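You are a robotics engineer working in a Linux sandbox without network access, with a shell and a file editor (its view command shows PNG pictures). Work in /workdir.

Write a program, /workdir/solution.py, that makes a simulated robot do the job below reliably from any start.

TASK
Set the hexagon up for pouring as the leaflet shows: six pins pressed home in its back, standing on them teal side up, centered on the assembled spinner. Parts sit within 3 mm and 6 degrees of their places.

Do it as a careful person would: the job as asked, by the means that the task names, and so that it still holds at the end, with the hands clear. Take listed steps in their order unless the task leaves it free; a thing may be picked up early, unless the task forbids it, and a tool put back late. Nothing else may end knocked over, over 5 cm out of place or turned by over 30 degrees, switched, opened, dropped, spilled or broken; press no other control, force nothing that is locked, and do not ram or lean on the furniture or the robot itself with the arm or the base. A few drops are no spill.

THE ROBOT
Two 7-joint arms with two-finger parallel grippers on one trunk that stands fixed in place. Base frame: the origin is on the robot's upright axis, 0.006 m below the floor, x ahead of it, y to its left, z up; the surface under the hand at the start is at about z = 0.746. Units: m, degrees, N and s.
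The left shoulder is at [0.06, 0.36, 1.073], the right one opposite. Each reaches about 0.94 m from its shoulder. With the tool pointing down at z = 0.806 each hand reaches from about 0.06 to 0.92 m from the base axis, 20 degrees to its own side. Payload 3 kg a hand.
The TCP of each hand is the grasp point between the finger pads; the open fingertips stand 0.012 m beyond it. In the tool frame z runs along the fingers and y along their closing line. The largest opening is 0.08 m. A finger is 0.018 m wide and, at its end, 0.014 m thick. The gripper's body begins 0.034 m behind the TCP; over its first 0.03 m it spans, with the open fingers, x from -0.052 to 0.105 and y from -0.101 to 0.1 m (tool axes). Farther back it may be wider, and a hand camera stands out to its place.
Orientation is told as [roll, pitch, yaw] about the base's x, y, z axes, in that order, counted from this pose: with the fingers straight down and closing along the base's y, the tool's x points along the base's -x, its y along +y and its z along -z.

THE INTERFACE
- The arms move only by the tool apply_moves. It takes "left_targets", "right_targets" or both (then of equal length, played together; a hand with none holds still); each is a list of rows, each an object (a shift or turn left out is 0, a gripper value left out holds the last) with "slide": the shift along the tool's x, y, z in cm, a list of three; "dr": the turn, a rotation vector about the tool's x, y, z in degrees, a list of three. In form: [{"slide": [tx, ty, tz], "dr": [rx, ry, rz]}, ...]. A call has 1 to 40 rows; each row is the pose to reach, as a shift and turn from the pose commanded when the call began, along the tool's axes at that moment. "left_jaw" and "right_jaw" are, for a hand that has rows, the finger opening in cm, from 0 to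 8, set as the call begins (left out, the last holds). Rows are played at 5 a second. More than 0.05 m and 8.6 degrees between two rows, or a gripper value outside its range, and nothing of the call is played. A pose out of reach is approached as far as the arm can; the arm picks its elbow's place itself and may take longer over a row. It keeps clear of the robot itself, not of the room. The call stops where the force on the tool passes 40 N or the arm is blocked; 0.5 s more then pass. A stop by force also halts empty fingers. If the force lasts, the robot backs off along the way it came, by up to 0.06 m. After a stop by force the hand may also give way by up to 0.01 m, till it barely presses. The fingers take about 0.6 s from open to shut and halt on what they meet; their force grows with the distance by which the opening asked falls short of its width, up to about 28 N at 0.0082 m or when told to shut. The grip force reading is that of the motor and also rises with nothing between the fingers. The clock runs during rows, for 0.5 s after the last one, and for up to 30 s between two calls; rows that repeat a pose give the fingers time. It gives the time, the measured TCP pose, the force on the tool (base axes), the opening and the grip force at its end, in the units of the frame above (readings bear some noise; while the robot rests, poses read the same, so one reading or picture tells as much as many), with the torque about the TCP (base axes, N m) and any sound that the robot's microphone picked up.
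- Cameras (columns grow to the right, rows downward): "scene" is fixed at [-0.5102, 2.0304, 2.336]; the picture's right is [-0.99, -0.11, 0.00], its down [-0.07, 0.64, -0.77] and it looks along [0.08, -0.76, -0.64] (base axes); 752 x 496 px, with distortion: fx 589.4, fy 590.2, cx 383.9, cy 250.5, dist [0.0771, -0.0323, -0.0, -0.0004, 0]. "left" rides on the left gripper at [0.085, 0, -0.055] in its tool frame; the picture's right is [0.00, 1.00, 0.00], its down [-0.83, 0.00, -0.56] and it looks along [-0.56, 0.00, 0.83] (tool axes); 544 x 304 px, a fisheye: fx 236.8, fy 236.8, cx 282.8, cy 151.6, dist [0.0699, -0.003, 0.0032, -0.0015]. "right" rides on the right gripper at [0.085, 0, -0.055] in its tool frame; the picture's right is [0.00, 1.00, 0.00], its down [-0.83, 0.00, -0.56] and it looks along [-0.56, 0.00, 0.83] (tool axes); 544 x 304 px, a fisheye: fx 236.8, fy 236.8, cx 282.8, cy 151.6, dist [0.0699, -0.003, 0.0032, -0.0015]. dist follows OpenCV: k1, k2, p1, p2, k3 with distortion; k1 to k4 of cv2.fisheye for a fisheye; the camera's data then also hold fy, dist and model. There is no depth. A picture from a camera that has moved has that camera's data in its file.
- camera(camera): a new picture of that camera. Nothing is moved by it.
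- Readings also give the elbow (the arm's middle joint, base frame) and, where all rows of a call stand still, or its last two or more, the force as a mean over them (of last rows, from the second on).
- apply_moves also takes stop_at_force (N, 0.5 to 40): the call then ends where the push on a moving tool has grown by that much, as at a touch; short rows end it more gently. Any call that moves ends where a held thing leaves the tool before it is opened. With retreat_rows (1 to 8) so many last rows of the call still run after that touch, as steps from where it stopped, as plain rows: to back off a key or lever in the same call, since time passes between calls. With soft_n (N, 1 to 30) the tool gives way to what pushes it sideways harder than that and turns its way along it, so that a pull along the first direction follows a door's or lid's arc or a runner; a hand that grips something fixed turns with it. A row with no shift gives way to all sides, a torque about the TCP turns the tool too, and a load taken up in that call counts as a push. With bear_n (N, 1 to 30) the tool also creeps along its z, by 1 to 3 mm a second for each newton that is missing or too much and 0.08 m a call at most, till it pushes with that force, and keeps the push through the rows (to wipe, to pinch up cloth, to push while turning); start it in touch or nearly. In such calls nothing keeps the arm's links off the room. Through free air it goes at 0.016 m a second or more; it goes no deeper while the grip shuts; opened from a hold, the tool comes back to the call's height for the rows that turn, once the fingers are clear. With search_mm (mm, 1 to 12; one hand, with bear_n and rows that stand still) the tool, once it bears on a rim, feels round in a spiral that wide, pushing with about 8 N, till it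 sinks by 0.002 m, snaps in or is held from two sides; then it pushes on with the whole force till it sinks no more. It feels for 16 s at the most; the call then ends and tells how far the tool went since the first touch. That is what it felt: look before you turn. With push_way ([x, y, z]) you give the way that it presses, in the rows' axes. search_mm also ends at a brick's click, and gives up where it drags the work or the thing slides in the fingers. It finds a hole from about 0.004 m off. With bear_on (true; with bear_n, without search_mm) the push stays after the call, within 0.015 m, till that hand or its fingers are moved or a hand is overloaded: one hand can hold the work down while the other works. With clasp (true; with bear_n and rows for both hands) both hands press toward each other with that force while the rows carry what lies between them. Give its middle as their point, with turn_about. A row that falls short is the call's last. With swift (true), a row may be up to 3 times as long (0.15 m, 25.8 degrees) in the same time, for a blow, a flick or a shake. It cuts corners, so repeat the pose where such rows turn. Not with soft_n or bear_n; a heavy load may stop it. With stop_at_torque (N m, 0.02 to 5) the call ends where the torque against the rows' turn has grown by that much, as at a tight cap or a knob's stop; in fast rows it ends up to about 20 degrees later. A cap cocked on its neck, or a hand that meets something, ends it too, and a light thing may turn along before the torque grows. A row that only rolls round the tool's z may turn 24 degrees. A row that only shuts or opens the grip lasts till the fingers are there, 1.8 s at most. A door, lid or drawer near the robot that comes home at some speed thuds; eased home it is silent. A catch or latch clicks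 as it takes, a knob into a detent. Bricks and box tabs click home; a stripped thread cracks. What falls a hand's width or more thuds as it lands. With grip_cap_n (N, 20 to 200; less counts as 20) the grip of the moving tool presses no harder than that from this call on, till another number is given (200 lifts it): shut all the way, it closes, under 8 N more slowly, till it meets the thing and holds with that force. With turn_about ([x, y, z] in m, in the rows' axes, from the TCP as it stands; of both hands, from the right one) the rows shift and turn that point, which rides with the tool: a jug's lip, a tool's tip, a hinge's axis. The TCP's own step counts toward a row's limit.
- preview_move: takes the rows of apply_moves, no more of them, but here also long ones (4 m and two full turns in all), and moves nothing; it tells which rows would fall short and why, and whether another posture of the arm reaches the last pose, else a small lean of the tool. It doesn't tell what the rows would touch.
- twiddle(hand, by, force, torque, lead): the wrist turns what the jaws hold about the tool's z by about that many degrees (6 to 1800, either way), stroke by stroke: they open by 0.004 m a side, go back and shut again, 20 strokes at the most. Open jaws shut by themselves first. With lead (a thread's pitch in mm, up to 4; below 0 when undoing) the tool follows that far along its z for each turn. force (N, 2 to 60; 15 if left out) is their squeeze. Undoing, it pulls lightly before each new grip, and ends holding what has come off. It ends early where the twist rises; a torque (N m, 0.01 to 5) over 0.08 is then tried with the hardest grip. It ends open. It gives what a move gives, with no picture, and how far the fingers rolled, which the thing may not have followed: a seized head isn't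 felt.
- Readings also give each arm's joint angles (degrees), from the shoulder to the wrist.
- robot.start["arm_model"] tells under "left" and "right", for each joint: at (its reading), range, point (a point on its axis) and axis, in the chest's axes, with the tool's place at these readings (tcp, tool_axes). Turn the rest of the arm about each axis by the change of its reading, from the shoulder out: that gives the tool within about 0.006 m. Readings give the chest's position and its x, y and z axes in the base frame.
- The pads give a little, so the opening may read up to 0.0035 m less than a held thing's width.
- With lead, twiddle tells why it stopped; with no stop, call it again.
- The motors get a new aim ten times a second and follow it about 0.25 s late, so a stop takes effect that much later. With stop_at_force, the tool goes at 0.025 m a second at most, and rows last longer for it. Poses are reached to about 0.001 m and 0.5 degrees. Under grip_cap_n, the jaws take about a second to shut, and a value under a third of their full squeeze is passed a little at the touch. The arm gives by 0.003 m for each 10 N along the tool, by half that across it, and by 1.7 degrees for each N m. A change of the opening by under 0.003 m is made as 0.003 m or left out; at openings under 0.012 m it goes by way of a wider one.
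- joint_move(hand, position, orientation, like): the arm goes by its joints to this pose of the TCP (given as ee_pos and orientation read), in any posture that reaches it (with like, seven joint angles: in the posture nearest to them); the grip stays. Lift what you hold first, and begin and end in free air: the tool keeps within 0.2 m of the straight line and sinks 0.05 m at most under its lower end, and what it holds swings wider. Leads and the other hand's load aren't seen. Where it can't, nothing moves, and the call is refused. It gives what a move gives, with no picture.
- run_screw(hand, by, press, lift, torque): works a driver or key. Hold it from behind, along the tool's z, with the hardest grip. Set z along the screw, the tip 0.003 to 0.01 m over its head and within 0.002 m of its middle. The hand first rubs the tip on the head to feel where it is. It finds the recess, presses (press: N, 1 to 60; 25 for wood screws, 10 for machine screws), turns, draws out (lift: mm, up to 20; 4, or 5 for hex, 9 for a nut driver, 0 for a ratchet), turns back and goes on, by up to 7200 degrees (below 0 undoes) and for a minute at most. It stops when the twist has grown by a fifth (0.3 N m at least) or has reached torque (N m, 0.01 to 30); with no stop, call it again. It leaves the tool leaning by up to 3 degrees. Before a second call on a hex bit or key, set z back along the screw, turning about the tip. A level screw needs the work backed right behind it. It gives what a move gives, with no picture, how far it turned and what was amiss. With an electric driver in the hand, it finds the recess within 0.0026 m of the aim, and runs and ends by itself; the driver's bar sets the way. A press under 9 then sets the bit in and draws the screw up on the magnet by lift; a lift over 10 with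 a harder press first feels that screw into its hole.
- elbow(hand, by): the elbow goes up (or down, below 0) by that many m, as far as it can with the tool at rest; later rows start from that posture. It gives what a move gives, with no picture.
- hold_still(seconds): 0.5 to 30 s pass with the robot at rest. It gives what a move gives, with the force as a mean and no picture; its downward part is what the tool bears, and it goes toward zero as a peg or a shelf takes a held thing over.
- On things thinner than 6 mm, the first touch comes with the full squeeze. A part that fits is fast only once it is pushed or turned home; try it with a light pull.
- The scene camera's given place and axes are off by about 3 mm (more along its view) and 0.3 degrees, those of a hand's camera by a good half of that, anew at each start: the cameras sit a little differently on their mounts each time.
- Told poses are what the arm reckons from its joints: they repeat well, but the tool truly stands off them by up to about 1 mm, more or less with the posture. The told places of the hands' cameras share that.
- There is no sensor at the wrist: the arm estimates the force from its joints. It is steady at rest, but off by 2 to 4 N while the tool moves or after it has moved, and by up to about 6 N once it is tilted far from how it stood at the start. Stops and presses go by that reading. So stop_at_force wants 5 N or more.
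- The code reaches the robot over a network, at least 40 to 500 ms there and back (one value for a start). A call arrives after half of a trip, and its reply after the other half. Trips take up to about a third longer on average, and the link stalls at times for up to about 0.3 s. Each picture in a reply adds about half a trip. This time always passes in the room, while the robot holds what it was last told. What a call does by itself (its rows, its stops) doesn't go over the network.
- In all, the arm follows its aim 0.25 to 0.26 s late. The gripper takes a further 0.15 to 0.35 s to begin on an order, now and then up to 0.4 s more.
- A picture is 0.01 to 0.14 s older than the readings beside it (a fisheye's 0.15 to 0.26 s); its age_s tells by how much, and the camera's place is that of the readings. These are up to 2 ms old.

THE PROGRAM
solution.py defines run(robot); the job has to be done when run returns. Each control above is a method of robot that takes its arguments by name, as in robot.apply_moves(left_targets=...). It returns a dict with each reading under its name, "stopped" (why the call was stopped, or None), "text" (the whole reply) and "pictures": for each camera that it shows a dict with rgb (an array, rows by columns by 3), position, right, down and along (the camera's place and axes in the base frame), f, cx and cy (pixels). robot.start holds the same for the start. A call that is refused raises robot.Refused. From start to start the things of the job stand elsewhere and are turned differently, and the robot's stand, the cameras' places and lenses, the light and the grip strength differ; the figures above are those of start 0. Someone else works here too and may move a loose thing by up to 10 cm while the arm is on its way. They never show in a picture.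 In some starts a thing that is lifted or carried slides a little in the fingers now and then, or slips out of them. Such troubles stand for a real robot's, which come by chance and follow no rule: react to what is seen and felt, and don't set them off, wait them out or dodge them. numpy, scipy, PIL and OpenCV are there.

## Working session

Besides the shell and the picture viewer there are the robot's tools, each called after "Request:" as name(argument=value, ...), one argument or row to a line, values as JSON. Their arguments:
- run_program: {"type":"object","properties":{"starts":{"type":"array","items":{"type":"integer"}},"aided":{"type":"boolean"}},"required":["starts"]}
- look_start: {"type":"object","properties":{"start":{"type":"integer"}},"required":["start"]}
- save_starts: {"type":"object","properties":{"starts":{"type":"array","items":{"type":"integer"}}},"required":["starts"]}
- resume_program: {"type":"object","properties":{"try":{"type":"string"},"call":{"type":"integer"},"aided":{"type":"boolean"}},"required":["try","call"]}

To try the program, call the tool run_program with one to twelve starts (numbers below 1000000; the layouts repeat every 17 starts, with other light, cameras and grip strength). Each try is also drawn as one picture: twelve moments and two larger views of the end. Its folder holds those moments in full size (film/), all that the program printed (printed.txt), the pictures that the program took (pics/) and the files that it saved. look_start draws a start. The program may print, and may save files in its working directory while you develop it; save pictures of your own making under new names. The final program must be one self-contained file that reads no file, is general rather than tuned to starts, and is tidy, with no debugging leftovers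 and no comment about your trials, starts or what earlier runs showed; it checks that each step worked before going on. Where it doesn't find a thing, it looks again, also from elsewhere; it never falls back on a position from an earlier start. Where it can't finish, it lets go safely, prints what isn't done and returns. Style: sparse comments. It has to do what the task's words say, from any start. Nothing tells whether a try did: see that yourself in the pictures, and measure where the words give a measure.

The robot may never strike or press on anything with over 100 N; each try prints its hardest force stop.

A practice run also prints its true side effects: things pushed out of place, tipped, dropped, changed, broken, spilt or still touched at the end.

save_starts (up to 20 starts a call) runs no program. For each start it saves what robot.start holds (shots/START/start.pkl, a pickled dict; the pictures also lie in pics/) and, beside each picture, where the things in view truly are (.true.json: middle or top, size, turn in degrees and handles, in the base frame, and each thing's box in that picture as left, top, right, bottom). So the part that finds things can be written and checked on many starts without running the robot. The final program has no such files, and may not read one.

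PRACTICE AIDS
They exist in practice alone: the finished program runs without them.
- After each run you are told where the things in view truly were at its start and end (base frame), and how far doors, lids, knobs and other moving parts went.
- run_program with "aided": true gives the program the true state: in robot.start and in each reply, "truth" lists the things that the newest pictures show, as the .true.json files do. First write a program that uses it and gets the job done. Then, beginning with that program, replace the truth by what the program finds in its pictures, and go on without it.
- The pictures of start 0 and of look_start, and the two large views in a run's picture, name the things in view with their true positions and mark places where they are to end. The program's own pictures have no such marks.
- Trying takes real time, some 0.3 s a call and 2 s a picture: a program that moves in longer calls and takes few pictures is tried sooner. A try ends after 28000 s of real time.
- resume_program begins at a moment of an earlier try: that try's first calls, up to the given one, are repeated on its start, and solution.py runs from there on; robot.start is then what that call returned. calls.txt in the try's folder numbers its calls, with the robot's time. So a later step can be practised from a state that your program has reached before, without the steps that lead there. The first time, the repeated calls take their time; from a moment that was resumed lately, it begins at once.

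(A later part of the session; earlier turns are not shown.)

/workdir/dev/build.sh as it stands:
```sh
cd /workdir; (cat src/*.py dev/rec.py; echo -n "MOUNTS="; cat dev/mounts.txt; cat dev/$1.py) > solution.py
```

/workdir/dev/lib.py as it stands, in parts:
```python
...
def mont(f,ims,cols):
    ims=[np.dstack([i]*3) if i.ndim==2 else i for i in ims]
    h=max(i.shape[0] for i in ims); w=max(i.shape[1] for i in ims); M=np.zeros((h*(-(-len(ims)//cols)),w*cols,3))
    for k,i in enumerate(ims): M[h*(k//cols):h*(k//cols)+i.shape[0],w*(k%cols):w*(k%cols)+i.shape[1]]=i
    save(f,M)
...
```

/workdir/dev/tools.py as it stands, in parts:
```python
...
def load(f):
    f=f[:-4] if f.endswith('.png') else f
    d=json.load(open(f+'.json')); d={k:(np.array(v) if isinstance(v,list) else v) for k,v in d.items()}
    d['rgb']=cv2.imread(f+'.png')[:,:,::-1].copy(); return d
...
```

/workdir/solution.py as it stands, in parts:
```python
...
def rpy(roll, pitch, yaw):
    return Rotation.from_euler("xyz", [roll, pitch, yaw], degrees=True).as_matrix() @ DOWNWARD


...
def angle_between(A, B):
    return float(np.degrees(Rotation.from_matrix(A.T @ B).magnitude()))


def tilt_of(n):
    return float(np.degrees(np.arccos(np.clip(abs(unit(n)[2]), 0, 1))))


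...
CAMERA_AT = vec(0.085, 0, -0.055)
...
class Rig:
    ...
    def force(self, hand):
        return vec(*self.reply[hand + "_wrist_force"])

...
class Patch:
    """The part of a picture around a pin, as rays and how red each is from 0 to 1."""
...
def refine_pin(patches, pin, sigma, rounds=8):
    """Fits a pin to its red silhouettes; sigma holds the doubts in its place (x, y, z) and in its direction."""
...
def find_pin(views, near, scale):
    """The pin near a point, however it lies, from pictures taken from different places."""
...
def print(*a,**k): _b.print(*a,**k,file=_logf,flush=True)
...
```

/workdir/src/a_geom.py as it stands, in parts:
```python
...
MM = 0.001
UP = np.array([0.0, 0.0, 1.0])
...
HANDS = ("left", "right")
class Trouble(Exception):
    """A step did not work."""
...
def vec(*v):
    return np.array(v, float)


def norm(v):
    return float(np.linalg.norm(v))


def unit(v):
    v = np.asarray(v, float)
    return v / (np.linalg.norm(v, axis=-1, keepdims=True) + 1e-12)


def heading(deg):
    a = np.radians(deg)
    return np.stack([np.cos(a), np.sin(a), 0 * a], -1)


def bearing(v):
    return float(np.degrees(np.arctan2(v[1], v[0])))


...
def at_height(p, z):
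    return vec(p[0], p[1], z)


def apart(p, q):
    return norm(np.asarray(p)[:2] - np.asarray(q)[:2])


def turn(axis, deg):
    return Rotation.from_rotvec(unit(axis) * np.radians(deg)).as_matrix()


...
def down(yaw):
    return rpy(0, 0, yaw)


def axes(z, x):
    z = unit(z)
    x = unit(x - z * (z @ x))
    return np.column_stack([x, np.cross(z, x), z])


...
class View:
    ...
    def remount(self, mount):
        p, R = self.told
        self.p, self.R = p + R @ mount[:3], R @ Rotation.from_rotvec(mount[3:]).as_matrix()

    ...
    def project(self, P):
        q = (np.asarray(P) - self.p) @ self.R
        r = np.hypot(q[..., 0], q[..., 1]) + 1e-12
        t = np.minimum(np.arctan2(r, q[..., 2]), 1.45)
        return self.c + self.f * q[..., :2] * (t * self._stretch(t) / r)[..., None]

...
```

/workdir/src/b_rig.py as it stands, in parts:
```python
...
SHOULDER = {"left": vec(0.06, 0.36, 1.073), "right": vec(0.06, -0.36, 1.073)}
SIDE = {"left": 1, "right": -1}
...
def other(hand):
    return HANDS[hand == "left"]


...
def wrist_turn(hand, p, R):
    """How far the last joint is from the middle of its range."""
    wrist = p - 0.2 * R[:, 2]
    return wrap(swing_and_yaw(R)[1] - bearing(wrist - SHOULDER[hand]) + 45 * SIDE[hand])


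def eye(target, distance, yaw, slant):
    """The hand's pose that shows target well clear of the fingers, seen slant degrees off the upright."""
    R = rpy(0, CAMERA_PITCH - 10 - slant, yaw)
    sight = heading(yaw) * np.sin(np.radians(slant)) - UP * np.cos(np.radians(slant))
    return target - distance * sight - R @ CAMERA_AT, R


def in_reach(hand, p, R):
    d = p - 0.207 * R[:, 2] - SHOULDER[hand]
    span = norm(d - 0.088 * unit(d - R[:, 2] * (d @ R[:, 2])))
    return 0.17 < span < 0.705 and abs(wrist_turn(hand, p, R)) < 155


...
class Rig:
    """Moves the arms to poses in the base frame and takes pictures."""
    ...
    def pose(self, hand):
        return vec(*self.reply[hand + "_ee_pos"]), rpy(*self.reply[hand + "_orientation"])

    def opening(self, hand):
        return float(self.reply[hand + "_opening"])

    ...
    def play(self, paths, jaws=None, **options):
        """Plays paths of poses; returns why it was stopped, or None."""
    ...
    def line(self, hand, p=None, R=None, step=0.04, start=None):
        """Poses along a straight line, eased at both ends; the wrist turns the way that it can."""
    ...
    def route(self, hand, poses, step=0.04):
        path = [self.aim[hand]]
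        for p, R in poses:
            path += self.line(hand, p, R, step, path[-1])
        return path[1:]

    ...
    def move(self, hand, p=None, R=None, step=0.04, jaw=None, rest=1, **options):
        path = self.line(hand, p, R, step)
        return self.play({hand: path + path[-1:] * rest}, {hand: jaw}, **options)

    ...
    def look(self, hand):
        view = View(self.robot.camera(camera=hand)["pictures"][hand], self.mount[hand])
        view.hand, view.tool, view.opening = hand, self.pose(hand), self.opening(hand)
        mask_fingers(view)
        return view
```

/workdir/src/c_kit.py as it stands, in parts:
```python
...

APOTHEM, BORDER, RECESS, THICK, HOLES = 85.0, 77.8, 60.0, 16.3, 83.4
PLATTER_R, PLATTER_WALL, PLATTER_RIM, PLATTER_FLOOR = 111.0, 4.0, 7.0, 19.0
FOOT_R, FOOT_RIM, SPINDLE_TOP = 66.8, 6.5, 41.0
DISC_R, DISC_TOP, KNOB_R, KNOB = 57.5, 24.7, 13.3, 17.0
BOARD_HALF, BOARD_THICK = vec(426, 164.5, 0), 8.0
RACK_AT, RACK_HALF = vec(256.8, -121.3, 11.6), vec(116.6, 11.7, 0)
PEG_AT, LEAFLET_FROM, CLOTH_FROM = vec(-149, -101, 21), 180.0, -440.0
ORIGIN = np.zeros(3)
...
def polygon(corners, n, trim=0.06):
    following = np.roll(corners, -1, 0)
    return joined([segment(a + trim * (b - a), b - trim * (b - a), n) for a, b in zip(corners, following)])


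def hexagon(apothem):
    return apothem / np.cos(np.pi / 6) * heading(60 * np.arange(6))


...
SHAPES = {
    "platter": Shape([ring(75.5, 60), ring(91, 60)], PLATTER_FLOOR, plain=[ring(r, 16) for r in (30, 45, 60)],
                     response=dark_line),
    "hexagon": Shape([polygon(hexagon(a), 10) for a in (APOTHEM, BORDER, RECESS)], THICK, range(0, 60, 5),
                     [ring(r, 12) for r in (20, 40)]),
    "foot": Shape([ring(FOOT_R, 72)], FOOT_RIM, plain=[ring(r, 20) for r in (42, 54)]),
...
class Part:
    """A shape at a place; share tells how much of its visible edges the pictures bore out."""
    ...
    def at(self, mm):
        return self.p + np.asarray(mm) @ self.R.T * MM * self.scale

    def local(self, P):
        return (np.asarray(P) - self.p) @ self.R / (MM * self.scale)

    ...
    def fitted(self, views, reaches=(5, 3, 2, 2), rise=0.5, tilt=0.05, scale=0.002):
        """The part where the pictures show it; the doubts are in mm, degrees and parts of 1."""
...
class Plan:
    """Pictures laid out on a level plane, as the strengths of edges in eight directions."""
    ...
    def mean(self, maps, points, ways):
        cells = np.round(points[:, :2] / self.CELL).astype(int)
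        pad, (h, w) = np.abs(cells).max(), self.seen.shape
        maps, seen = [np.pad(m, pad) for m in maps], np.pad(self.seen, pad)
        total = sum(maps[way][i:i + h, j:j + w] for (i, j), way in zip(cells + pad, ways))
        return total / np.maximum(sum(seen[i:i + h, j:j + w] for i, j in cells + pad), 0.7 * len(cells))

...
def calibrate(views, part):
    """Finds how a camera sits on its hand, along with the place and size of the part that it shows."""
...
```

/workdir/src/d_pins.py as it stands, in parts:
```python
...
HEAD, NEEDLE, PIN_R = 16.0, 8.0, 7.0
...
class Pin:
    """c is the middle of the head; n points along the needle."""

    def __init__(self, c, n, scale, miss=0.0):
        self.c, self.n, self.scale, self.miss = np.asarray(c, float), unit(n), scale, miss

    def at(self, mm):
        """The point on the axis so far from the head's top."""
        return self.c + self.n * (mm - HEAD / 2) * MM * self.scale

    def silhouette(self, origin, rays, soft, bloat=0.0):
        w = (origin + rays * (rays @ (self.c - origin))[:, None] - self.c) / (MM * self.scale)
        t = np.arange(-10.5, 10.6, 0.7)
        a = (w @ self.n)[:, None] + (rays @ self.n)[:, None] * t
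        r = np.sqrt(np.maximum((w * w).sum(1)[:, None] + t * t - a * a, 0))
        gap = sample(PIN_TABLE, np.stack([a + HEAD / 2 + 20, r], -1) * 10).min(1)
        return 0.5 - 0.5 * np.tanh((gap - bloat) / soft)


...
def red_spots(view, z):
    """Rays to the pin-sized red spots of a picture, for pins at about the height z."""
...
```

```bash
cd /workdir && cat > src/e_bench.py <<'E'


# ---------------------------------------------------------------- the bench

PARK = {h: (vec(0.4, 0.56 * SIDE[h], 1.05), down(0)) for h in HANDS}
TIERS = {"platter": [(PLATTER_R, PLATTER_RIM)],
         "foot": [(FOOT_R + 1, 6), (48, 12), (20, 17), (7, SPINDLE_TOP - FOOT_RIM)],
         "disc": [(DISC_R + 1, 0), (KNOB_R + 1, KNOB)]}
BAR_WAYS = heading(30 + 60 * np.arange(6))
HOLE_PLACES = HOLES * heading(60 * np.arange(6))


def hand_points(opening):
    """Points on the hand, in the tool's frame, each with the room in mm that it wants beside it."""
    half = opening / MM / 2
    fingers = [(x, side * (half + y * thick), z, 0) for side in (-1, 1) for z, thick in ((12, 14), (-3, 15), (-18, 21))
               for x in (-9, -3, 3, 9) for y in (0, 0.5, 1)]
    body = [(x, y, z, 10) for x in (-18, 18) for y in np.linspace(-95, 95, 10) for z in (-34, -90)]
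    rest = [(x, y, z, 15) for x, z in ((-48, -44), (-48, -82), (55, -45), (92, -47), (95, -75)) for y in (-20, 20)]
    wrist = [(55 * x, 55 * y, z, 15) for x, y, _ in heading(np.arange(0, 360, 60)) for z in (-130, -220)]
    points = np.array(fingers + body + rest + wrist)
    return points[:, :3] * MM, points[:, 3]


class Bench:
    """What is known of the work, and safe ways to move and look over it."""

    def __init__(self, robot):
        self.rig = Rig(robot)
        self.parts, self.pins, self.filled = {}, [], [False] * 6
        self.top, self.scale = 0.748, 1.0
        self.surveys = 0

    # -- room to move

    def solids(self, P, skip=()):
        """For each thing, in mm: how far the points are beside it, and how far over its top."""
        board = self.parts["board"].local(P)
        u, v, h = np.moveaxis(board, -1, 0)
        yield -1e3 + 0 * h, h + BOARD_THICK
        yield (np.abs(board) - BOARD_HALF)[..., :2].max(-1), h
        yield (np.abs(board - RACK_AT) - RACK_HALF)[..., :2].max(-1), h - RACK_AT[2]
        yield np.hypot(u - PEG_AT[0], v - PEG_AT[1]) - 8, h - PEG_AT[2]
        yield np.maximum(LEAFLET_FROM + 0.3 * h - v, np.abs(u) - 300), h - 280
        yield np.maximum(u - CLOTH_FROM + 0.5 * h, -40 - v), h - 125
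        for name in set(self.parts) - {"board", *skip}:
            q = self.parts[name].local(P)
            if name == "hexagon":
                out = (q @ BAR_WAYS.T).max(-1)
                yield np.maximum(out - APOTHEM, RECESS - out), q[..., 2]
                yield out - APOTHEM, q[..., 2] + RECESS_DEEP
                for hole in HOLE_PLACES[self.filled]:
                    yield np.linalg.norm((q - hole)[..., :2], axis=-1) - PIN_R, q[..., 2] - HEAD
            for r, top in TIERS.get(name, ()):
                yield np.hypot(q[..., 0], q[..., 1]) - r, q[..., 2] - top
        for pin in () if "pins" in skip else self.pins:
            if pin not in skip:
                for c, r, top in pin.outline():
                    yield np.linalg.norm((P - c)[..., :2], axis=-1) / MM - r, (P[..., 2] - top) / MM

    def clearance(self, P, room=0, skip=()):
        """The least gap in mm between a set of points and the things; a gap in height counts threefold."""
        return np.min([np.maximum(beside - room, 3 * over).min(-1) for beside, over in self.solids(P, skip)], 0)

    def hand_clearance(self, poses, opening, skip=()):
        points, room = hand_points(opening)
        return self.clearance(np.array([p + points @ R.T for p, R in poses]), room, skip)

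    def ground(self, p):
        """The height of what a thing at p would lie on."""
        gaps = [over for beside, over in self.solids(p, ["pins"]) if beside < 0 < over]
        return p[2] - min(gaps, default=0) * MM * self.scale

    def open_spot(self):
        """A place on the board that is far from all things and that both hands reach well."""
        places = self.parts["board"].at(np.mgrid[-300:301:15, -120:121:15, 1:2].reshape(3, -1).T)
        room = np.min([np.where(over < 0, beside, 60) for beside, over in self.solids(places)], 0)
        stretch = np.max([np.linalg.norm((places - SHOULDER[h])[:, :2], axis=1) for h in HANDS], 0) / MM
        inward = (BOARD_HALF - np.abs(self.parts["board"].local(places)))[:, 1]
        score = np.minimum(room, inward - 15).clip(None, 55) - 0.02 * stretch - (stretch - 720).clip(0)
        return at_height(places[score.argmax()], self.top)

    # -- moving

    def go(self, hand, poses, jaw=None, step=0.04, rest=1):
        path = self.rig.route(hand, poses, step)
        stopped = self.rig.play({hand: path + path[-1:] * rest}, {hand: jaw})
        if stopped:
            raise Trouble(f"the {hand} hand was stopped: {stopped}")

    def step_by(self, hand, d, **options):
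        p, R = self.rig.aim[hand]
        self.go(hand, [(p + d, R)], **options)

    def settle(self, hand, p):
        miss = p - self.rig.pose(hand)[0]
        if 0.3 * MM < norm(miss) < 4 * MM:
            self.step_by(hand, miss)

    def fly(self, hand, p, R, jaw=None, under=0.015, rest=1):
        """Goes to a pose by the lowest clear way; the load may reach so far under the hand."""
        p0, R0 = self.rig.aim[hand]
        for height in (0, 0.07, 0.11, 0.16, 0.22):
            z = self.top + height
            rise, over = (at_height(p0, max(p0[2], z)), R0), (at_height(p, max(p[2], z)), R)
            way = [(q - UP * under, Q) for q, Q in self.rig.line(hand, *over, 0.025, rise)]
            if self.hand_clearance(way, max(self.rig.opening(hand), jaw or 0)).min() > 20:
                break
        self.go(hand, [rise] * bool(z > p0[2]) + [over] + [(p, R)] * bool(z > p[2]), jaw, rest=rest)

    def park(self, hand):
        p, R = self.rig.aim[hand]
        if norm(p - PARK[hand][0]) > 0.02:
            self.go(hand, [(at_height(p, max(p[2], self.top + 0.19)), R), PARK[hand]], rest=0)

    def work_with(self, hand):
        self.park(other(hand))

    def lower(self, hand, p, force=8):
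        """Goes gently to p or until the hand touches something; returns how far short it ended."""
        self.rig.move(hand, p, step=0.005, stop_at_force=force)
        return norm(self.rig.pose(hand)[0] - p)

    def ease(self, hand):
        """Takes the push off a hand without moving it."""
        self.rig.move(hand, *self.rig.pose(hand), step=0.005)

    # -- looking

    def look_from(self, hand, p, R, jaw=0.08):
        """Takes a picture from a pose, or from one nearer to the shoulder if that is out of reach or too tight."""
        self.work_with(hand)
        for _ in range(30):
            if in_reach(hand, p, R) and self.hand_clearance([(p, R)], jaw)[0] > 20:
                break
            if abs(wrist_turn(hand, p, R)) > 150:
                R = turn(UP, -10 * np.sign(wrist_turn(hand, p, R))) @ R
            else:
                p = p + 0.012 * unit(at_height(SHOULDER[hand] - p, 0)) + 0.005 * UP
        self.fly(hand, p, R, jaw, under=0, rest=2)
        return self.rig.look(hand)

    def look_at(self, hand, c, distance=0.22, turns=(35, -35), slant=14):
        azimuth = bearing(c - SHOULDER[hand])
        return [self.look_from(hand, *eye(c, distance, azimuth + a * SIDE[hand], slant)) for a in turns]

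    def overview(self):
        """Pictures of the whole table from both hands, from a little elsewhere each time."""
        shift = vec(0.04, 0.05, 0) * (0, 1, -1)[self.surveys % 3]
        self.surveys += 1
        views = []
        for x, slant in ((0.42, 0), (0.66, 8)):
            poses = {h: eye(vec(x, 0.3 * SIDE[h], self.top) + shift, 0.42, 0, slant) for h in HANDS}
            paths = {h: self.rig.line(h, *poses[h]) + [poses[h]] * 2 for h in HANDS}
            if self.rig.play(paths, {h: 0.08 for h in HANDS}):
                raise Trouble("the hands were stopped on their way to look")
            views += [self.rig.look(h) for h in HANDS]
        return views

    def search(self, name, views, level=None, taken=(), **doubts):
        shape = SHAPES[name]
        z = self.top + (shape.level if level is None else level) * MM * self.scale
        guess = Plan(views, z).search(shape, self.scale, taken)
        part = guess.fitted(views, **doubts)
        return part if guess.share > 0.4 and part.share > 0.4 else None

    def find_parts(self, views):
        taken = []
        for name, r in (("board", 0), ("platter", 0.11), ("hexagon", 0.1), ("disc", 0.07), ("foot", 0.07)):
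            part = self.search(name, views, taken=taken, rise=2)
            if part is None:
                raise Trouble(f"the {name} is not to be seen")
            self.parts[name] = part
            taken.append((part.p, r))

    def survey(self):
        """Finds the kit, its size and the board's height, and how the cameras sit."""
        for hand in HANDS:
            self.step_by(hand, UP * max(0.0, 0.98 - self.rig.aim[hand][0][2]), rest=0)
        views = self.overview()
        plans = [Plan(views, z) for z in (0.752, 0.761, 0.77, 0.779)]
        guesses = [plan.search(SHAPES["platter"], k) for plan in plans for k in (0.93, 0.97, 1.01, 1.05)]
        platter = max(guesses, key=lambda part: part.share).fitted(views, (5, 4, 3, 2, 2), rise=10, scale=0.05)
        self.top, self.scale = platter.at([0, 0, -PLATTER_FLOOR])[2], platter.scale
        self.find_parts(views)
        found = []
        for hand, name in (("left", "platter"), ("right", "hexagon")):
            for _ in range(3):
                c = self.parts[name].p
                close = self.look_at(hand, c, 0.22, (80, 0, -80, -160), 24)
                part = self.search(name, close, rise=3) or self.parts[name]
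                self.rig.mount[hand], part = calibrate(close, part)
                if part.share > 0.6 and apart(part.p, c) < 0.05:
                    break
                self.parts[name] = part
            else:
                raise Trouble(f"the {name} can't be measured")
            found.append((part.at([0, 0, -part.shape.level])[2], part.scale))
        self.top, self.scale = np.mean(found, 0)
        for view in views:
            view.remount(self.rig.mount[view.hand])
        self.find_parts(views)
        self.note_spots(views + close)

    def refind(self, name, hand, **doubts):
        """Measures a part from close by; looks farther if it is not where it was."""
        known = self.parts[name]
        level = (known.p[2] - self.top) / MM / self.scale
        for attempt in range(4):
            views = self.look_at(hand, known.p, turns=(35, -35) if attempt < 2 else (70, 0, -70))
            part = known.fitted(views, **doubts)
            if part.share > 0.65:
                self.parts[name] = part
                return part, views
            taken = [(other_part.p, 0.04) for key, other_part in self.parts.items() if key not in (name, "board")
                     and apart(other_part.p, known.p) > 0.03]
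            if attempt:
                self.park(hand)
                views = self.overview()
            doubts = dict(doubts, rise=8, tilt=5) if attempt else doubts
            known = self.search(name, views, level, taken, **doubts) or known
        raise Trouble(f"the {name} can't be found")

    def note_spots(self, views, reach=np.inf, near=ORIGIN):
        """Lists red spots that no known pin accounts for as pins to be looked at."""
        board, panel = self.parts["board"], self.parts["hexagon"]
        for view in sorted(views, key=lambda v: v.p[2]):
            known = [pin.c for pin in self.pins] + list(panel.at(HOLE_PLACES[self.filled] + UP * HEAD / 2))
            for c in red_spots(view, self.top + 0.009):
                u, v, _ = board.local(c)
                ray = unit(c - view.p)
                new = all(norm(np.cross(k - view.p, ray)) > 0.016 for k in known)
                if new and abs(u) < 560 and -290 < v < 215 and apart(c, near) < reach:
                    self.pins.append(Pin(c, UP, self.scale, miss=None))
E
python3 - <<'E'
s=open('/workdir/src/d_pins.py').read()
s=s.replace('''    def silhouette(self''','''    def extremes(self):
        """Points round both flanges, and the needle's tip."""
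        rim = heading(np.arange(0, 360, 30)) @ axes(self.n, vec(0.6, 0.8, 0.1)).T * PIN_R * MM * self.scale
        return np.vstack([self.at(0) + rim, self.at(HEAD) + rim, self.at(HEAD + NEEDLE)])

    def outline(self):
        """Upright cylinders that hold the pin: middle, radius in mm and top."""
        if self.miss is None:
            return [(self.c, 20, self.c[2] + 0.012)]
        top = self.extremes()[:, 2].max()
        return [(self.at(4), 8, top), (self.at(12), 8, top), (self.at(21), 3, top)]

    def silhouette(self''').replace('''"""c is the middle of the head; n points along the needle."""''','''"""c is the middle of the head and n points along the needle; miss is None until it is measured."""''')
open('/workdir/src/d_pins.py','w').write(s)
s=open('/workdir/src/c_kit.py').read()
s=s.replace("APOTHEM, BORDER, RECESS, THICK, HOLES = 85.0, 77.8, 60.0, 16.3, 83.4","APOTHEM, BORDER, RECESS, RECESS_DEEP, THICK, HOLES = 85.0, 77.8, 60.0, 12.0, 16.3, 83.4").replace("vec(-149, -101, 21), 180.0, -440.0","vec(-149, -101, 21), 188.0, -445.0")
open('/workdir/src/c_kit.py','w').write(s)
E
cat > dev/u8.py <<'E'
exec(open('/workdir/dev/lib.py').read())
M=pickle.load(open('dev/mounts.pkl','rb')); SC=pickle.load(open('dev/scenes.pkl','rb'))
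ims=[]
for d in list(M)[:4]:
    V=views(d,M[d]); m=M[d]; X=m['hex']; H=Part(SHAPES['hexagon'],X[:3],turn(UP,X[3]),X[4])
    v=V[8]
    i=np.argmax([apart(H.at(60*w),v.p) for w in BAR_WAYS])
    im=v.rgb.copy(); im=cv2.resize(im,None,fx=4,fy=4,interpolation=cv2.INTER_CUBIC)
    for dz,col in ((0,(255,0,0)),(-12,(0,255,0)),(-15,(0,0,255))):
        for uv in v.project(H.at(polygon(hexagon(60),4)[0]+[0,0,dz])): cv2.circle(im,tuple(((uv+.5)*4-.5).round().astype(int).tolist()),2,col,-1)
    c=((v.project(H.at(60*BAR_WAYS[i]))+.5)*4).astype(int); ims.append(im[max(c[1]-130,0):c[1]+130,c[0]-250:c[0]+250])
mont('m.png',ims,2)
E
python3 dev/u8.py
```

```text
(no output)
```

View /workdir/m.png

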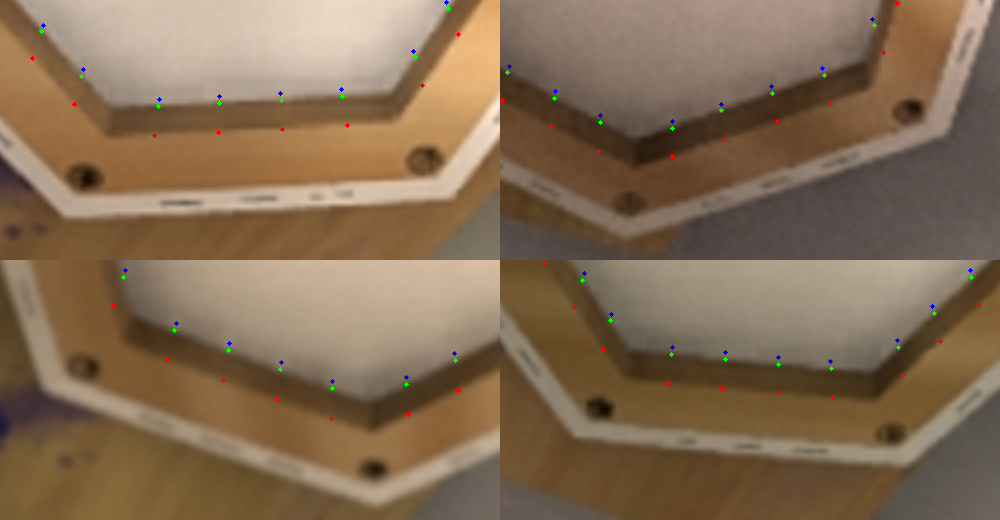

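```bash
cd /workdir && python3 - <<'E'
s=open('src/e_bench.py').read()
s=s.replace("""        self.surveys = 0
""","""        self.held = {h: None for h in HANDS}
        self.surveys = 0
""")
s=s.replace("""    # -- looking
""",'''    def best_pose(self, hand, poses, opening, skip=(), costs=0.0, enough=4.5):
        """Of poses to work in, the one in reach with the most room less its cost: (pose, score)."""
        room = self.hand_clearance(poses, opening, skip)
        fit = [gap > 1.2 and in_reach(hand, p, R) and in_reach(hand, p + 0.05 * UP, R) for gap, (p, R) in zip(room, poses)]
        score = np.where(fit, np.minimum(room, enough) - costs, -np.inf)
        return (poses[score.argmax()] if any(fit) else None), score.max()

    def pick(self, hand, pose, opening, widths, depth=0.016):
        """Comes down on a thing and shuts the jaws, which have to end between two widths."""
        p, R = pose
        self.work_with(hand)
        self.fly(hand, p + UP * (depth + 0.02), R, opening, under=0.005, rest=0)
        self.go(hand, [(p + UP * depth, R)], step=0.012, rest=2)
        self.settle(hand, p + UP * depth)
        if self.lower(hand, self.rig.aim[hand][0] - UP * depth) > 3 * MM:
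            raise Trouble("something is in the way of the fingers")
        width = self.rig.grip(hand, 0)
        self.held[hand] = pose
        if not widths[0] <= width <= widths[1]:
            raise Trouble("the fingers did not get a proper hold")

    def release(self, hand, opening):
        self.ease(hand)
        self.rig.grip(hand, opening, rows=4)
        self.held[hand] = None

    def put_down(self, hand, pose, under=0.03):
        p, R = pose
        if apart(self.rig.aim[hand][0], p) > 0.004:
            self.fly(hand, p + UP * 0.02, R, under=under, rest=0)
        self.lower(hand, p, force=6)
        self.release(hand, min(0.08, max(0.012, self.rig.opening(hand) + 0.012)))
        self.step_by(hand, UP * 0.04, step=0.02, rest=0)

    def recover(self):
        """Puts back what the hands hold, and takes them clear."""
        for hand in sorted(HANDS, key=lambda h: self.held[h] is not None):
            self.ease(hand)
            if self.held[hand]:
                self.put_down(hand, self.held[hand])
            self.step_by(hand, -0.04 * self.rig.aim[hand][1][:, 2], step=0.02, rest=0)
            self.park(hand)

    # -- looking
''')
s=s.replace("""        self.work_with(hand)
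        for _ in range(30):
            if in_reach(hand, p, R) and self.hand_clearance([(p, R)], jaw)[0] > 20:""","""        self.work_with(hand)
        jaw = None if self.held[hand] else jaw
        for _ in range(30):
            if in_reach(hand, p, R) and self.hand_clearance([(p, R)], 0.08)[0] > 20:""")
s=s.replace("if self.rig.play(paths, {h: 0.08 for h in HANDS}):","if self.rig.play(paths, {h: None if self.held[h] else 0.08 for h in HANDS}):")
open('src/e_bench.py','w').write(s)
E
cat > src/f_pins.py <<'E'


# ---------------------------------------------------------------- getting the pins

TIPS = 12 * MM
GRIP_DEPTH = 15.5


def yaws_of(hand, p, step=30):
    """Turns about the upright, from the middle of the wrist's range outward."""
    offsets = np.array(sorted(range(-150, 151, step), key=abs))
    return bearing(p - SHOULDER[hand]) - 45 * SIDE[hand] + offsets, np.abs(offsets)


def pin_views(bench, hand, c):
    """Two close pictures of a pin, from where nothing hides it."""
    def eyes(yaw):
        p, R = eye(c, 0.13, yaw, 12)
        return [(p + d * R[:, 1], R) for d in (0.04, -0.04)]

    def openness(yaw):
        sight = [c + t * (p + R @ CAMERA_AT - c) for p, R in eyes(yaw) for t in np.arange(0.06, 0.5, 0.04)]
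        return min(bench.clearance(np.array(sight), 0, ["pins"]), 8)

    yaws = bearing(c - SHOULDER[hand]) + SIDE[hand] * vec(0, -45, 45, -90, 90, -135)
    return [bench.look_from(hand, *pose, jaw=0.05) for pose in eyes(max(yaws, key=openness))]


def over_rack(bench, c, margin=5):
    off = np.abs(bench.parts["board"].local(c) - RACK_AT)
    return off[0] < RACK_HALF[0] and off[1] < margin


def hole_under(bench, c):
    gaps = np.linalg.norm((bench.parts["hexagon"].local(c) - HOLE_PLACES)[:, :2], axis=1)
    return gaps.argmin() if gaps.min() < 5 else None


def as_it_rests(bench, pin):
    """Rounds a measured pin to the way that pins stand or lie, where it is close to that."""
    mm, ground = MM * pin.scale, bench.ground(pin.c)
    c, n = pin.c + 0.8 * MM * UP, pin.n
    if tilt_of(n) < 30 and (over_rack(bench, c) or hole_under(bench, c) is not None):
        n = -n * np.sign(n[2])
    if tilt_of(n) < 12 and abs(c[2] - ground - 8 * mm) < 3 * mm:
        c, n = at_height(c, ground + 8 * mm), UP * np.sign(n[2])
    elif tilt_of(n) > 81 and abs(c[2] - ground - 6.8 * mm) < 2.4 * mm:
        c, n = at_height(c, ground + 6.8 * mm), at_height(n, 0)
    return Pin(c, n, pin.scale, pin.miss)


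def examine(bench, hand, near):
    """Measures the pins round a place; returns the one at that place, if there is one."""
    views = pin_views(bench, hand, near)
    bench.pins = [pin for pin in bench.pins if apart(pin.c, near) > 0.055]
    bench.note_spots(views, 0.15, near)
    spots = sorted((pin for pin in bench.pins if apart(pin.c, near) <= 0.055), key=lambda pin: apart(pin.c, near))
    bench.pins = [pin for pin in bench.pins if pin not in spots]
    for spot in spots or [Pin(near, UP, bench.scale)]:
        pin = find_pin(views, spot.c, bench.scale)
        if pin is None or pin.miss > 0.3 or abs(pin.c[2] - bench.top - 0.025) > 0.04:
            if apart(spot.c, near) > 0.02:
                bench.pins.append(spot)
            continue
        pin, hole = as_it_rests(bench, pin), hole_under(bench, pin.c)
        if hole is not None and pin.n[2] < -0.9:
            bench.filled[hole] = True
        elif all(norm(pin.c - known.c) > 0.008 for known in bench.pins):
            bench.pins.append(pin)
    close = [pin for pin in bench.pins if pin.miss is not None and apart(pin.c, near) < 0.035]
    return min(close, key=lambda pin: apart(pin.c, near), default=None)


def in_tool(pin, pose):
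    """The pin in the frame of a tool whose jaws have shut on it."""
    p, R = pose
    flat = vec(1, 0, 1)
    return Pin((pin.c - p) @ R * flat, pin.n @ R * flat, pin.scale)


def in_room(pin, pose):
    p, R = pose
    return Pin(p + R @ pin.c, R @ pin.n, pin.scale)


def needle_grip(bench, pin):
    """Where the left hand can pinch the needle of a pin that lies or stands on its head."""
    if pin.n[2] > 0.9:
        yaws, costs = yaws_of("left", pin.c)
        poses = [(pin.at(HEAD + 1) + TIPS * UP, down(yaw)) for yaw in yaws]
        return bench.best_pose("left", poses, 0.012, [pin], 0.003 * costs)[0]
    if abs(pin.n[2]) > 0.2:
        return None
    R = axes(-UP, pin.n)
    p = at_height(pin.at(HEAD) + 10.5 * MM * R[:, 0], pin.at(HEAD + 4)[2] - 6.8 * MM * pin.scale + TIPS + 1.6 * MM)
    return bench.best_pose("left", [(p, R)], 0.012, [pin])[0]


def body_grip(bench, hand, pin):
    """The best way to take a pin by its head or its two ends: (pose, opening), or None."""
    z = max(bench.ground(pin.c) + 1.6 * MM, pin.c[2] - 5.2 * MM) + TIPS
    shifts = vec(0, 3, -3, 6, -6)
    grips = []
    for yaw in bearing(pin.n) + np.arange(0, 360, 15):
        R = down(yaw)
        across = (pin.extremes() - pin.c) @ R[:, 1]
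        opening, middle = np.ptp(across) + 5 * MM, pin.c + R[:, 1] * (across.max() + across.min()) / 2
        along = abs(pin.n @ R[:, 1])
        cost = 3 * along * abs(pin.n @ R[:, 0]) + 0.5 * along + 0.15 * np.abs(shifts)
        poses = [(at_height(middle + d * MM * R[:, 0], z), R) for d in shifts]
        pose, score = bench.best_pose(hand, poses, opening, [pin], cost + 0.002 * abs(wrist_turn(hand, pin.c, R)))
        grips += [(score, pose, opening)] * (pose is not None)
    return max(grips, key=lambda grip: grip[0])[1:] if grips else None


def lay_out(bench, hand, pin, grip):
    """Carries a pin to an open place and lays it so that the left hand can get at its needle."""
    (p, R), opening = grip
    bench.pick(hand, (p, R), opening, (0.005, 0.028))
    bench.pins.remove(pin)
    spot = bench.open_spot()
    rise = max(bench.top + 0.8 * MM - pin.extremes()[:, 2].min(), bench.top + 1.6 * MM + TIPS - p[2])
    spins = [turn(UP, a) for a in range(0, 360, 15)]
    poses = [(at_height(spot, pin.c[2] + rise) + S @ (p - pin.c), S @ R) for S in spins]
    costs = [0.02 * max(60.0, abs(wrist_turn("left", spot, down(bearing(-S @ pin.n))))) + 0.003 * angle_between(S, spins[0])
             for S in spins]
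    pose = bench.best_pose(hand, poses, opening, costs=np.array(costs))[0]
    if pose is None:
        raise Trouble("there is no room to lay a pin")
    bench.pins.insert(0, Pin(spot + 0.007 * UP, UP, bench.scale, miss=None))
    bench.step_by(hand, 0.03 * UP, step=0.015, rest=0)
    bench.put_down(hand, pose, under=0.01)


def hand_over(bench, held):
    """The right hand takes the head of the pin that the left one holds by its needle."""
    rig = bench.rig
    lean = (90 + np.degrees(np.arctan2(-held.n[2], held.n[0]))) / 2
    giving, R = rpy(0, -lean, -90), rpy(0, -lean, 90)
    spot = bench.open_spot()
    for height in np.arange(0.06, 0.2, 0.01):
        c = spot + height * UP
        poses = [(c - giving @ held.c, giving)] + [(c + R @ vec(0, y, -0.04), R) for y in (0.035, -0.035)]
        if bench.hand_clearance(poses + [(c, R)], 0.06).min() > 45:
            break
    bench.fly("left", *poses[0], rest=2)
    pin = in_room(held, rig.pose("left"))
    bench.fly("right", c - 0.13 * R[:, 2], R, 0.06, rest=0)
    views = []
    for pose in poses[1:]:
        bench.go("right", [pose], rest=2)
        views.append(rig.look("right"))
    for _ in range(2):
        patches = [Patch(view, pin.c) for view in views]
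        if not all(patch.shows_pin for patch in patches):
            raise Trouble("the pin is not in the left hand")
        pin = refine_pin(patches, pin, [3 * MM] * 3 + [0.1] * 2)
    log("handover", np.round((pin.c - c) @ R / MM, 1), np.round(pin.n @ R, 2), round(pin.miss, 2))
    if pin.miss > 0.4 or norm(pin.c - c) > 0.01 or pin.n @ R[:, 2] < 0.9:
        raise Trouble("the pin sits badly in the left hand")
    if pin.n @ R[:, 2] < np.cos(np.radians(7)):
        R = axes(pin.n, R[:, 0])
    p = pin.c + R[:, 2] * ((GRIP_DEPTH - HEAD / 2) * MM * pin.scale - TIPS)
    bench.go("right", [(p - 0.022 * R[:, 2], R)], jaw=0.024, rest=3)
    bench.settle("right", p - 0.022 * R[:, 2])
    bench.step_by("right", 0.022 * R[:, 2], step=0.006)
    if not 0.008 < rig.grip("right", 0) < 0.016:
        rig.grip("right", 0.024)
        raise Trouble("the right hand missed the pin's head")
    bench.held["right"] = spot + UP * 0.024, down(yaws_of("right", spot)[0][0])
    bench.release("left", 0.012)
    bench.step_by("left", 0.01 * R[:, 2] - 0.06 * giving[:, 2], step=0.025, rest=0)
    bench.park("left")
    return in_tool(Pin(pin.c, R[:, 2], pin.scale), (p, R))


def fetch_pin(bench):
    """Works on the next loose pin; returns how it sits in the right hand once it is there, needle outward."""
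    near = bench.pins[0].c
    left_reaches = in_reach("left", near + 0.014 * UP, down(yaws_of("left", near)[0][0]))
    hands = ["left", "right"] if left_reaches and not over_rack(bench, near, 10) else ["right", "left"]
    for hand in hands[:1 + left_reaches]:
        pin = examine(bench, hand, near)
        log("examined", hand, near, None if pin is None else (pin.c, pin.n, round(pin.miss, 2)))
        if pin is None:
            return None
        near = pin.c
        if pin.n[2] < -0.9:
            yaws, costs = yaws_of("right", near)
            poses = [(pin.at(GRIP_DEPTH) - TIPS * pin.n, axes(pin.n, -heading(yaw))) for yaw in yaws]
            pose = bench.best_pose("right", [(p + MM * UP, R) for p, R in poses], 0.022, [pin], 0.003 * costs)[0]
            if hand == "right" and pose:
                bench.pick(hand, pose, 0.022, (0.008, 0.016), depth=0.02)
                bench.pins.remove(pin)
                bench.step_by(hand, -0.03 * pin.n, step=0.01, rest=0)
                return in_tool(pin, pose)
            continue
        pose = needle_grip(bench, pin)
        if pose and hand == "left":
            bench.pick(hand, pose, 0.012, (-0.004, 0.003))
            bench.pins.remove(pin)
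            bench.step_by(hand, 0.03 * UP, step=0.015, rest=0)
            return hand_over(bench, in_tool(pin, pose))
        grip = None if pose else body_grip(bench, hand, pin)
        if grip:
            return lay_out(bench, hand, pin, grip)
    bench.pins.remove(pin)
    bench.pins.append(pin)
    return None


def look_for_pins(bench):
    """Looks over the board and the table round it from close above."""
    board, shift = bench.parts["board"], 35.0 * (0, 1, -1)[bench.surveys % 3]
    bench.surveys += 1
    for u, v in ((360, -130), (360, 80), (130, 80), (130, -130), (-100, -130), (-100, 80), (-330, -40)):
        c = board.at([u + shift, v, 0])
        hand = min(HANDS, key=lambda h: apart(c, SHOULDER[h]))
        bench.note_spots(bench.look_at(hand, c, 0.26, (shift,), 8))
        if len(bench.pins) > bench.filled.count(False):
            break


# ---------------------------------------------------------------- setting the pins

def pressing_pose(bench, hole):
    yaws, costs = yaws_of("right", hole)
    poses = [(hole + UP * (TIPS + 2 * MM), down(yaw)) for yaw in yaws]
    return bench.best_pose("right", poses, 0.022, ["hexagon", "pins"], 0.02 * costs, enough=15)[0]


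def usable_holes(bench, panel):
    """The holes that have the board under them and that the right hand gets at."""
    holes = panel.at(HOLE_PLACES)
    inside = (BOARD_HALF - np.abs(bench.parts["board"].local(holes)))[:, :2].min(1)
    return [i for i in range(6) if inside[i] > 5 and pressing_pose(bench, holes[i]) is not None]


def bar_grips(panel):
    """Poses that pinch one of the frame's bars from above."""
    return [(panel.at(way * (APOTHEM + RECESS) / 2 - 8.5 * UP) + TIPS * panel.R[:, 2],
             axes(-panel.R[:, 2], panel.R @ np.cross(way, side * UP))) for way in BAR_WAYS for side in (1, -1)]


def shift_hexagon(bench):
    """Moves the hexagon to where all its holes are usable, if there is such a place; tells whether it did."""
    panel, board, foot = (bench.parts[name] for name in ("hexagon", "board", "foot"))
    outline = np.vstack([polygon(hexagon(a), 6, 0)[0] for a in (APOTHEM, 60, 35, 12)]) - (THICK - 3) * UP
    places = board.at(np.mgrid[-340:341:10, -80:81:10, THICK:THICK + 1].reshape(3, -1).T)
    options = []
    for spin in (0, 15, -15, 30):
        R = turn(UP, bearing(panel.R[:, 0]) + spin)
        holes = places[:, None] + HOLE_PLACES @ R.T * MM * bench.scale
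        good = (BOARD_HALF - np.abs(board.local(holes)))[..., :2].min((1, 2)) > 10
        good &= np.linalg.norm((holes - SHOULDER["right"])[..., :2], axis=2).max(1) < 0.76
        for c in places[good]:
            crowding = max(0.0, 0.225 - apart(c, foot.p))
            options.append((apart(c, panel.p) + 3 * crowding + 3e-4 * abs(spin), Part(panel.shape, c, R, bench.scale)))
    for _, goal in sorted(options, key=lambda option: option[0]):
        if bench.clearance(goal.at(outline), 0, ["hexagon"]) < 6 or len(usable_holes(bench, goal)) < 6:
            continue
        grips = list(zip(bar_grips(panel), bar_grips(goal)))
        scores = [min(bench.best_pose("right", [pose], 0.038, ["hexagon"], enough=10)[1] for pose in pair)
                  - 0.005 * abs(wrist_turn("right", *pair[0])) for pair in grips]
        if max(scores) > 0:
            start, end = grips[int(np.argmax(scores))]
            bench.pick("right", start, 0.038, (0.018, 0.029))
            bench.go("right", [(start[0] + 0.05 * UP, start[1]), (end[0] + 0.05 * UP, end[1]), (end[0] + 0.012 * UP, end[1])],
                     step=0.015)
            bench.parts["hexagon"] = goal
            bench.put_down("right", end)
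            return True
    return False


def standing_pins(views, panel):
    """For each hole, the pin that the pictures show in it, or None."""
    pins = []
    for hole in HOLE_PLACES:
        pin = Pin(panel.at(hole + UP * HEAD / 2), -panel.R[:, 2], panel.scale)
        patches = [patch for patch in (Patch(view, pin.c) for view in views) if patch.shows_pin]
        pin = refine_pin(patches, pin, [1.5 * MM] * 3 + [0.1] * 2) if len(patches) > 1 else None
        if pin: log("  hole", np.round(panel.local(pin.c) - hole, 1), round(tilt_of(pin.n), 1), round(pin.miss, 2))
        upright = pin and pin.miss < 0.3 and tilt_of(pin.n) < 25 and apart(panel.local(pin.c), hole) < 4
        pins.append(pin if upright else None)
    return pins


def check_hexagon(bench):
    panel, views = bench.refind("hexagon", "right")
    pins = standing_pins(views, panel)
    bench.filled = [pin is not None for pin in pins]
    return pins


def push(bench, p):
    """Presses down with the right hand as on a thing whose place is p; returns how much higher it stayed."""
    bench.rig.move("right", p - 9 * MM * UP, step=0.002, rest=2, stop_at_force=30)
    return bench.rig.pose("right")[0][2] - p[2]


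def insert(bench, held):
    rig = bench.rig
    for _ in range(4):
        panel = bench.parts["hexagon"]
        empty = [i for i in usable_holes(bench, panel) if not bench.filled[i]]
        if not empty:
            raise Trouble("no empty hole can be got at")
        hole = panel.at(HOLE_PLACES[empty[0]])
        R = pressing_pose(bench, hole)[1] @ axes(held.n, vec(1, 0, 0)).T
        bench.fly("right", hole - R @ held.at(HEAD + NEEDLE) + 0.02 * UP, R, under=0.015, rest=2)
        view = rig.look("right")
        expected = in_room(held, view.tool)
        patch = Patch(view, expected.c, 20 * MM)
        if not patch.shows_pin or rig.opening("right") < 0.007:
            raise Trouble("the pin is not in the right hand")
        pin, seen = refine_pin([patch], expected, [1.5 * MM] * 3 + [0.2] * 2), panel.fitted([view], (4, 3, 2, 2))
        log("hover", np.round((pin.c - expected.c) @ R / MM, 1), np.round(pin.n @ R, 2), round(pin.miss, 2), "hex", np.round((seen.at(HOLE_PLACES[empty[0]]) - hole) / MM, 1), round(seen.share, 2))
        if seen.share < 0.55 or apart(seen.p, panel.p) > 0.008:
            check_hexagon(bench)
            continue
        if norm(pin.c - expected.c) > 2.5 * MM or pin.n @ expected.n < np.cos(np.radians(10)):
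            held = in_tool(pin, view.tool)
            continue
        bench.parts["hexagon"], hole = seen, seen.at(HOLE_PLACES[empty[0]])
        hover = hole - R @ held.at(HEAD + NEEDLE) + 0.003 * UP
        bench.go("right", [(hover, R)], step=0.008)
        bench.settle("right", hover)
        proud = push(bench, rig.aim["right"][0] - (3 * MM + NEEDLE * MM * bench.scale) * UP)
        log("proud", round(proud / MM, 1), rig.force("right"), "snap" in rig.reply["text"])
        if proud < 4 * MM:
            bench.release("right", 0.024)
            bench.step_by("right", 0.03 * UP, step=0.015, rest=0)
            bench.filled[empty[0]] = True
            return
        bench.go("right", [(hover + 0.017 * UP, R)], step=0.008)
        check_hexagon(bench)
    raise Trouble("the pin did not go into its hole")


def press_home(bench, holes):
    """Presses on the pins' heads with shut fingertips."""
    for i in holes:
        head = bench.parts["hexagon"].at(HOLE_PLACES[i] + HEAD * UP)
        pose = pressing_pose(bench, head - HEAD * MM * UP)
        if pose is None:
            raise Trouble("a pin can't be got at to press it")
        bench.fly("right", head + (TIPS + 0.01) * UP, pose[1], jaw=0, under=0, rest=3)
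        proud = push(bench, head + TIPS * UP)
        log("pressed", i, round(proud / MM, 1), bench.rig.force("right"), "snap" in bench.rig.reply["text"])
        bench.go("right", [(head + (TIPS + 0.02) * UP, pose[1])], step=0.012, rest=0)


def set_pins(bench):
    check_hexagon(bench)
    for _ in range(40):
        if len(usable_holes(bench, bench.parts["hexagon"])) < 6:
            check_hexagon(bench)
            if shift_hexagon(bench):
                check_hexagon(bench)
        if all(bench.filled):
            check_hexagon(bench)
            press_home(bench, [i for i in usable_holes(bench, bench.parts["hexagon"]) if bench.filled[i]])
            pins = check_hexagon(bench)
            if all(pin and bench.parts["hexagon"].local(pin.at(0))[2] < HEAD + 2 for pin in pins):
                bench.pins = []
                return
        elif not bench.pins:
            look_for_pins(bench)
        else:
            held = fetch_pin(bench)
            if held:
                insert(bench, held)
    raise Trouble("not all six pins are home")
E
cat > dev/rec.py <<'E'


import pickle as _pickle, traceback as _tb, builtins as _b
class Recorder:
    def __init__(s, robot):
        s._r=robot; s.start=robot.start; s.Refused=robot.Refused; s.n=0; s.t=0; s.truth=robot.start.get('truth',[]); s.f=open('rec.pkl','wb'); s._dump('start',{},robot.start)
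    def _dump(s,name,kw,r):
        if isinstance(r,dict):
            r=dict(r)
            if r.get('pictures'): r['pictures']={c:{**p,'rgb':cv2.imencode('.png',p['rgb'])[1]} for c,p in r['pictures'].items()} if name in('camera','start') else None
        _pickle.dump((name,kw,r),s.f); s.f.flush()
    def __getattr__(s,name):
        def call(**kw):
            s.n+=1
            try: r=getattr(s._r,name)(**kw)
            except s.Refused as e:
                s._dump(name,kw,'REFUSED '+str(e)); log('REFUSED',name,e); raise
            s._dump(name,kw,r); s.t=r.get('time',s.t)
            if name=='camera': s.truth=r.get('truth',[])
            if r.get('stopped'): log('   stopped:',r['stopped'][:150])
            for l in r['text'].split('\n'):
                if name!='camera' and ('sound' in l or 'out of reach' in l) and 'snap' not in l: log('   text:',l[:200])
            return r
        return call
    def tr(s,name,near=None,say=True):
        L=[t for t in s.truth if t['name'].endswith(name) and 'centre' in t]
        if near is not None: L.sort(key=lambda t:np.linalg.norm(np.array(t['centre'])-near))
        if L:
            if say: log('   TRUTH',name,L[0]['centre'],L[0].get('yaw'),L[0].get('tilt'),L[0].get('foot_top_z'))
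            return L[0]
_logf=open('log.txt','w') if __name__!='__offline__' else None
REC=None
np.set_printoptions(suppress=True,linewidth=200,precision=4)
def log(*a): _b.print('[%d %.0fs]'%(REC.n,REC.t) if REC else '',*a,file=_logf,flush=True)
def checkpoint(bench,tag):
    d={k:v for k,v in bench.__dict__.items() if k not in('rig','parts','pins')}
    d['parts']={n:([k for k,s in SHAPES.items() if s is p.shape][0],p.p,p.R,p.scale) for n,p in bench.parts.items()}
    d['pins']=[(p.c,p.n,p.scale,p.miss) for p in bench.pins]; d['mount']=bench.rig.mount; d['call']=REC.n
    d['at']=np.r_[bench.rig.pose('left')[0],bench.rig.pose('right')[0],REC.t]
    _pickle.dump(d,open('state_%s.pkl'%tag,'wb')); log('CHECKPOINT',tag)
def restore(bench,blob):
    import base64; d=_pickle.loads(base64.b64decode(blob))
    bench.rig.mount=d.pop('mount'); bench.parts={n:Part(SHAPES[v[0]],*v[1:]) for n,v in d.pop('parts').items()}; bench.pins=[Pin(*p) for p in d.pop('pins')]
    bench.__dict__.update(d)
E
cat > dev/ex10.py <<'E'

def run(robot):
    global REC
    REC=Recorder(robot); bench=Bench(REC)
    try:
        bench.survey(); log('survey',bench.top,bench.scale,bench.rig.mount,[np.round(p.c,3) for p in bench.pins]); checkpoint(bench,'survey')
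        for i in range(4):
            try: set_pins(bench); break
            except Trouble as e: log('TROUBLE',e); bench.recover()
        for t in REC.truth:
            if t['name']=='jumbo pin': log(t['centre'],t['tilt'],t['foot_top_z'])
        REC.tr('panel'); checkpoint(bench,'pins')
    except Exception: log(_tb.format_exc())
E
echo 'cd /workdir; cat src/*.py dev/rec.py dev/$1.py > solution.py; python3 -m pyflakes solution.py 2>/dev/null; python3 -m py_compile solution.py' > dev/build.sh; sh dev/build.sh ex10
```

```text
(no output)
```

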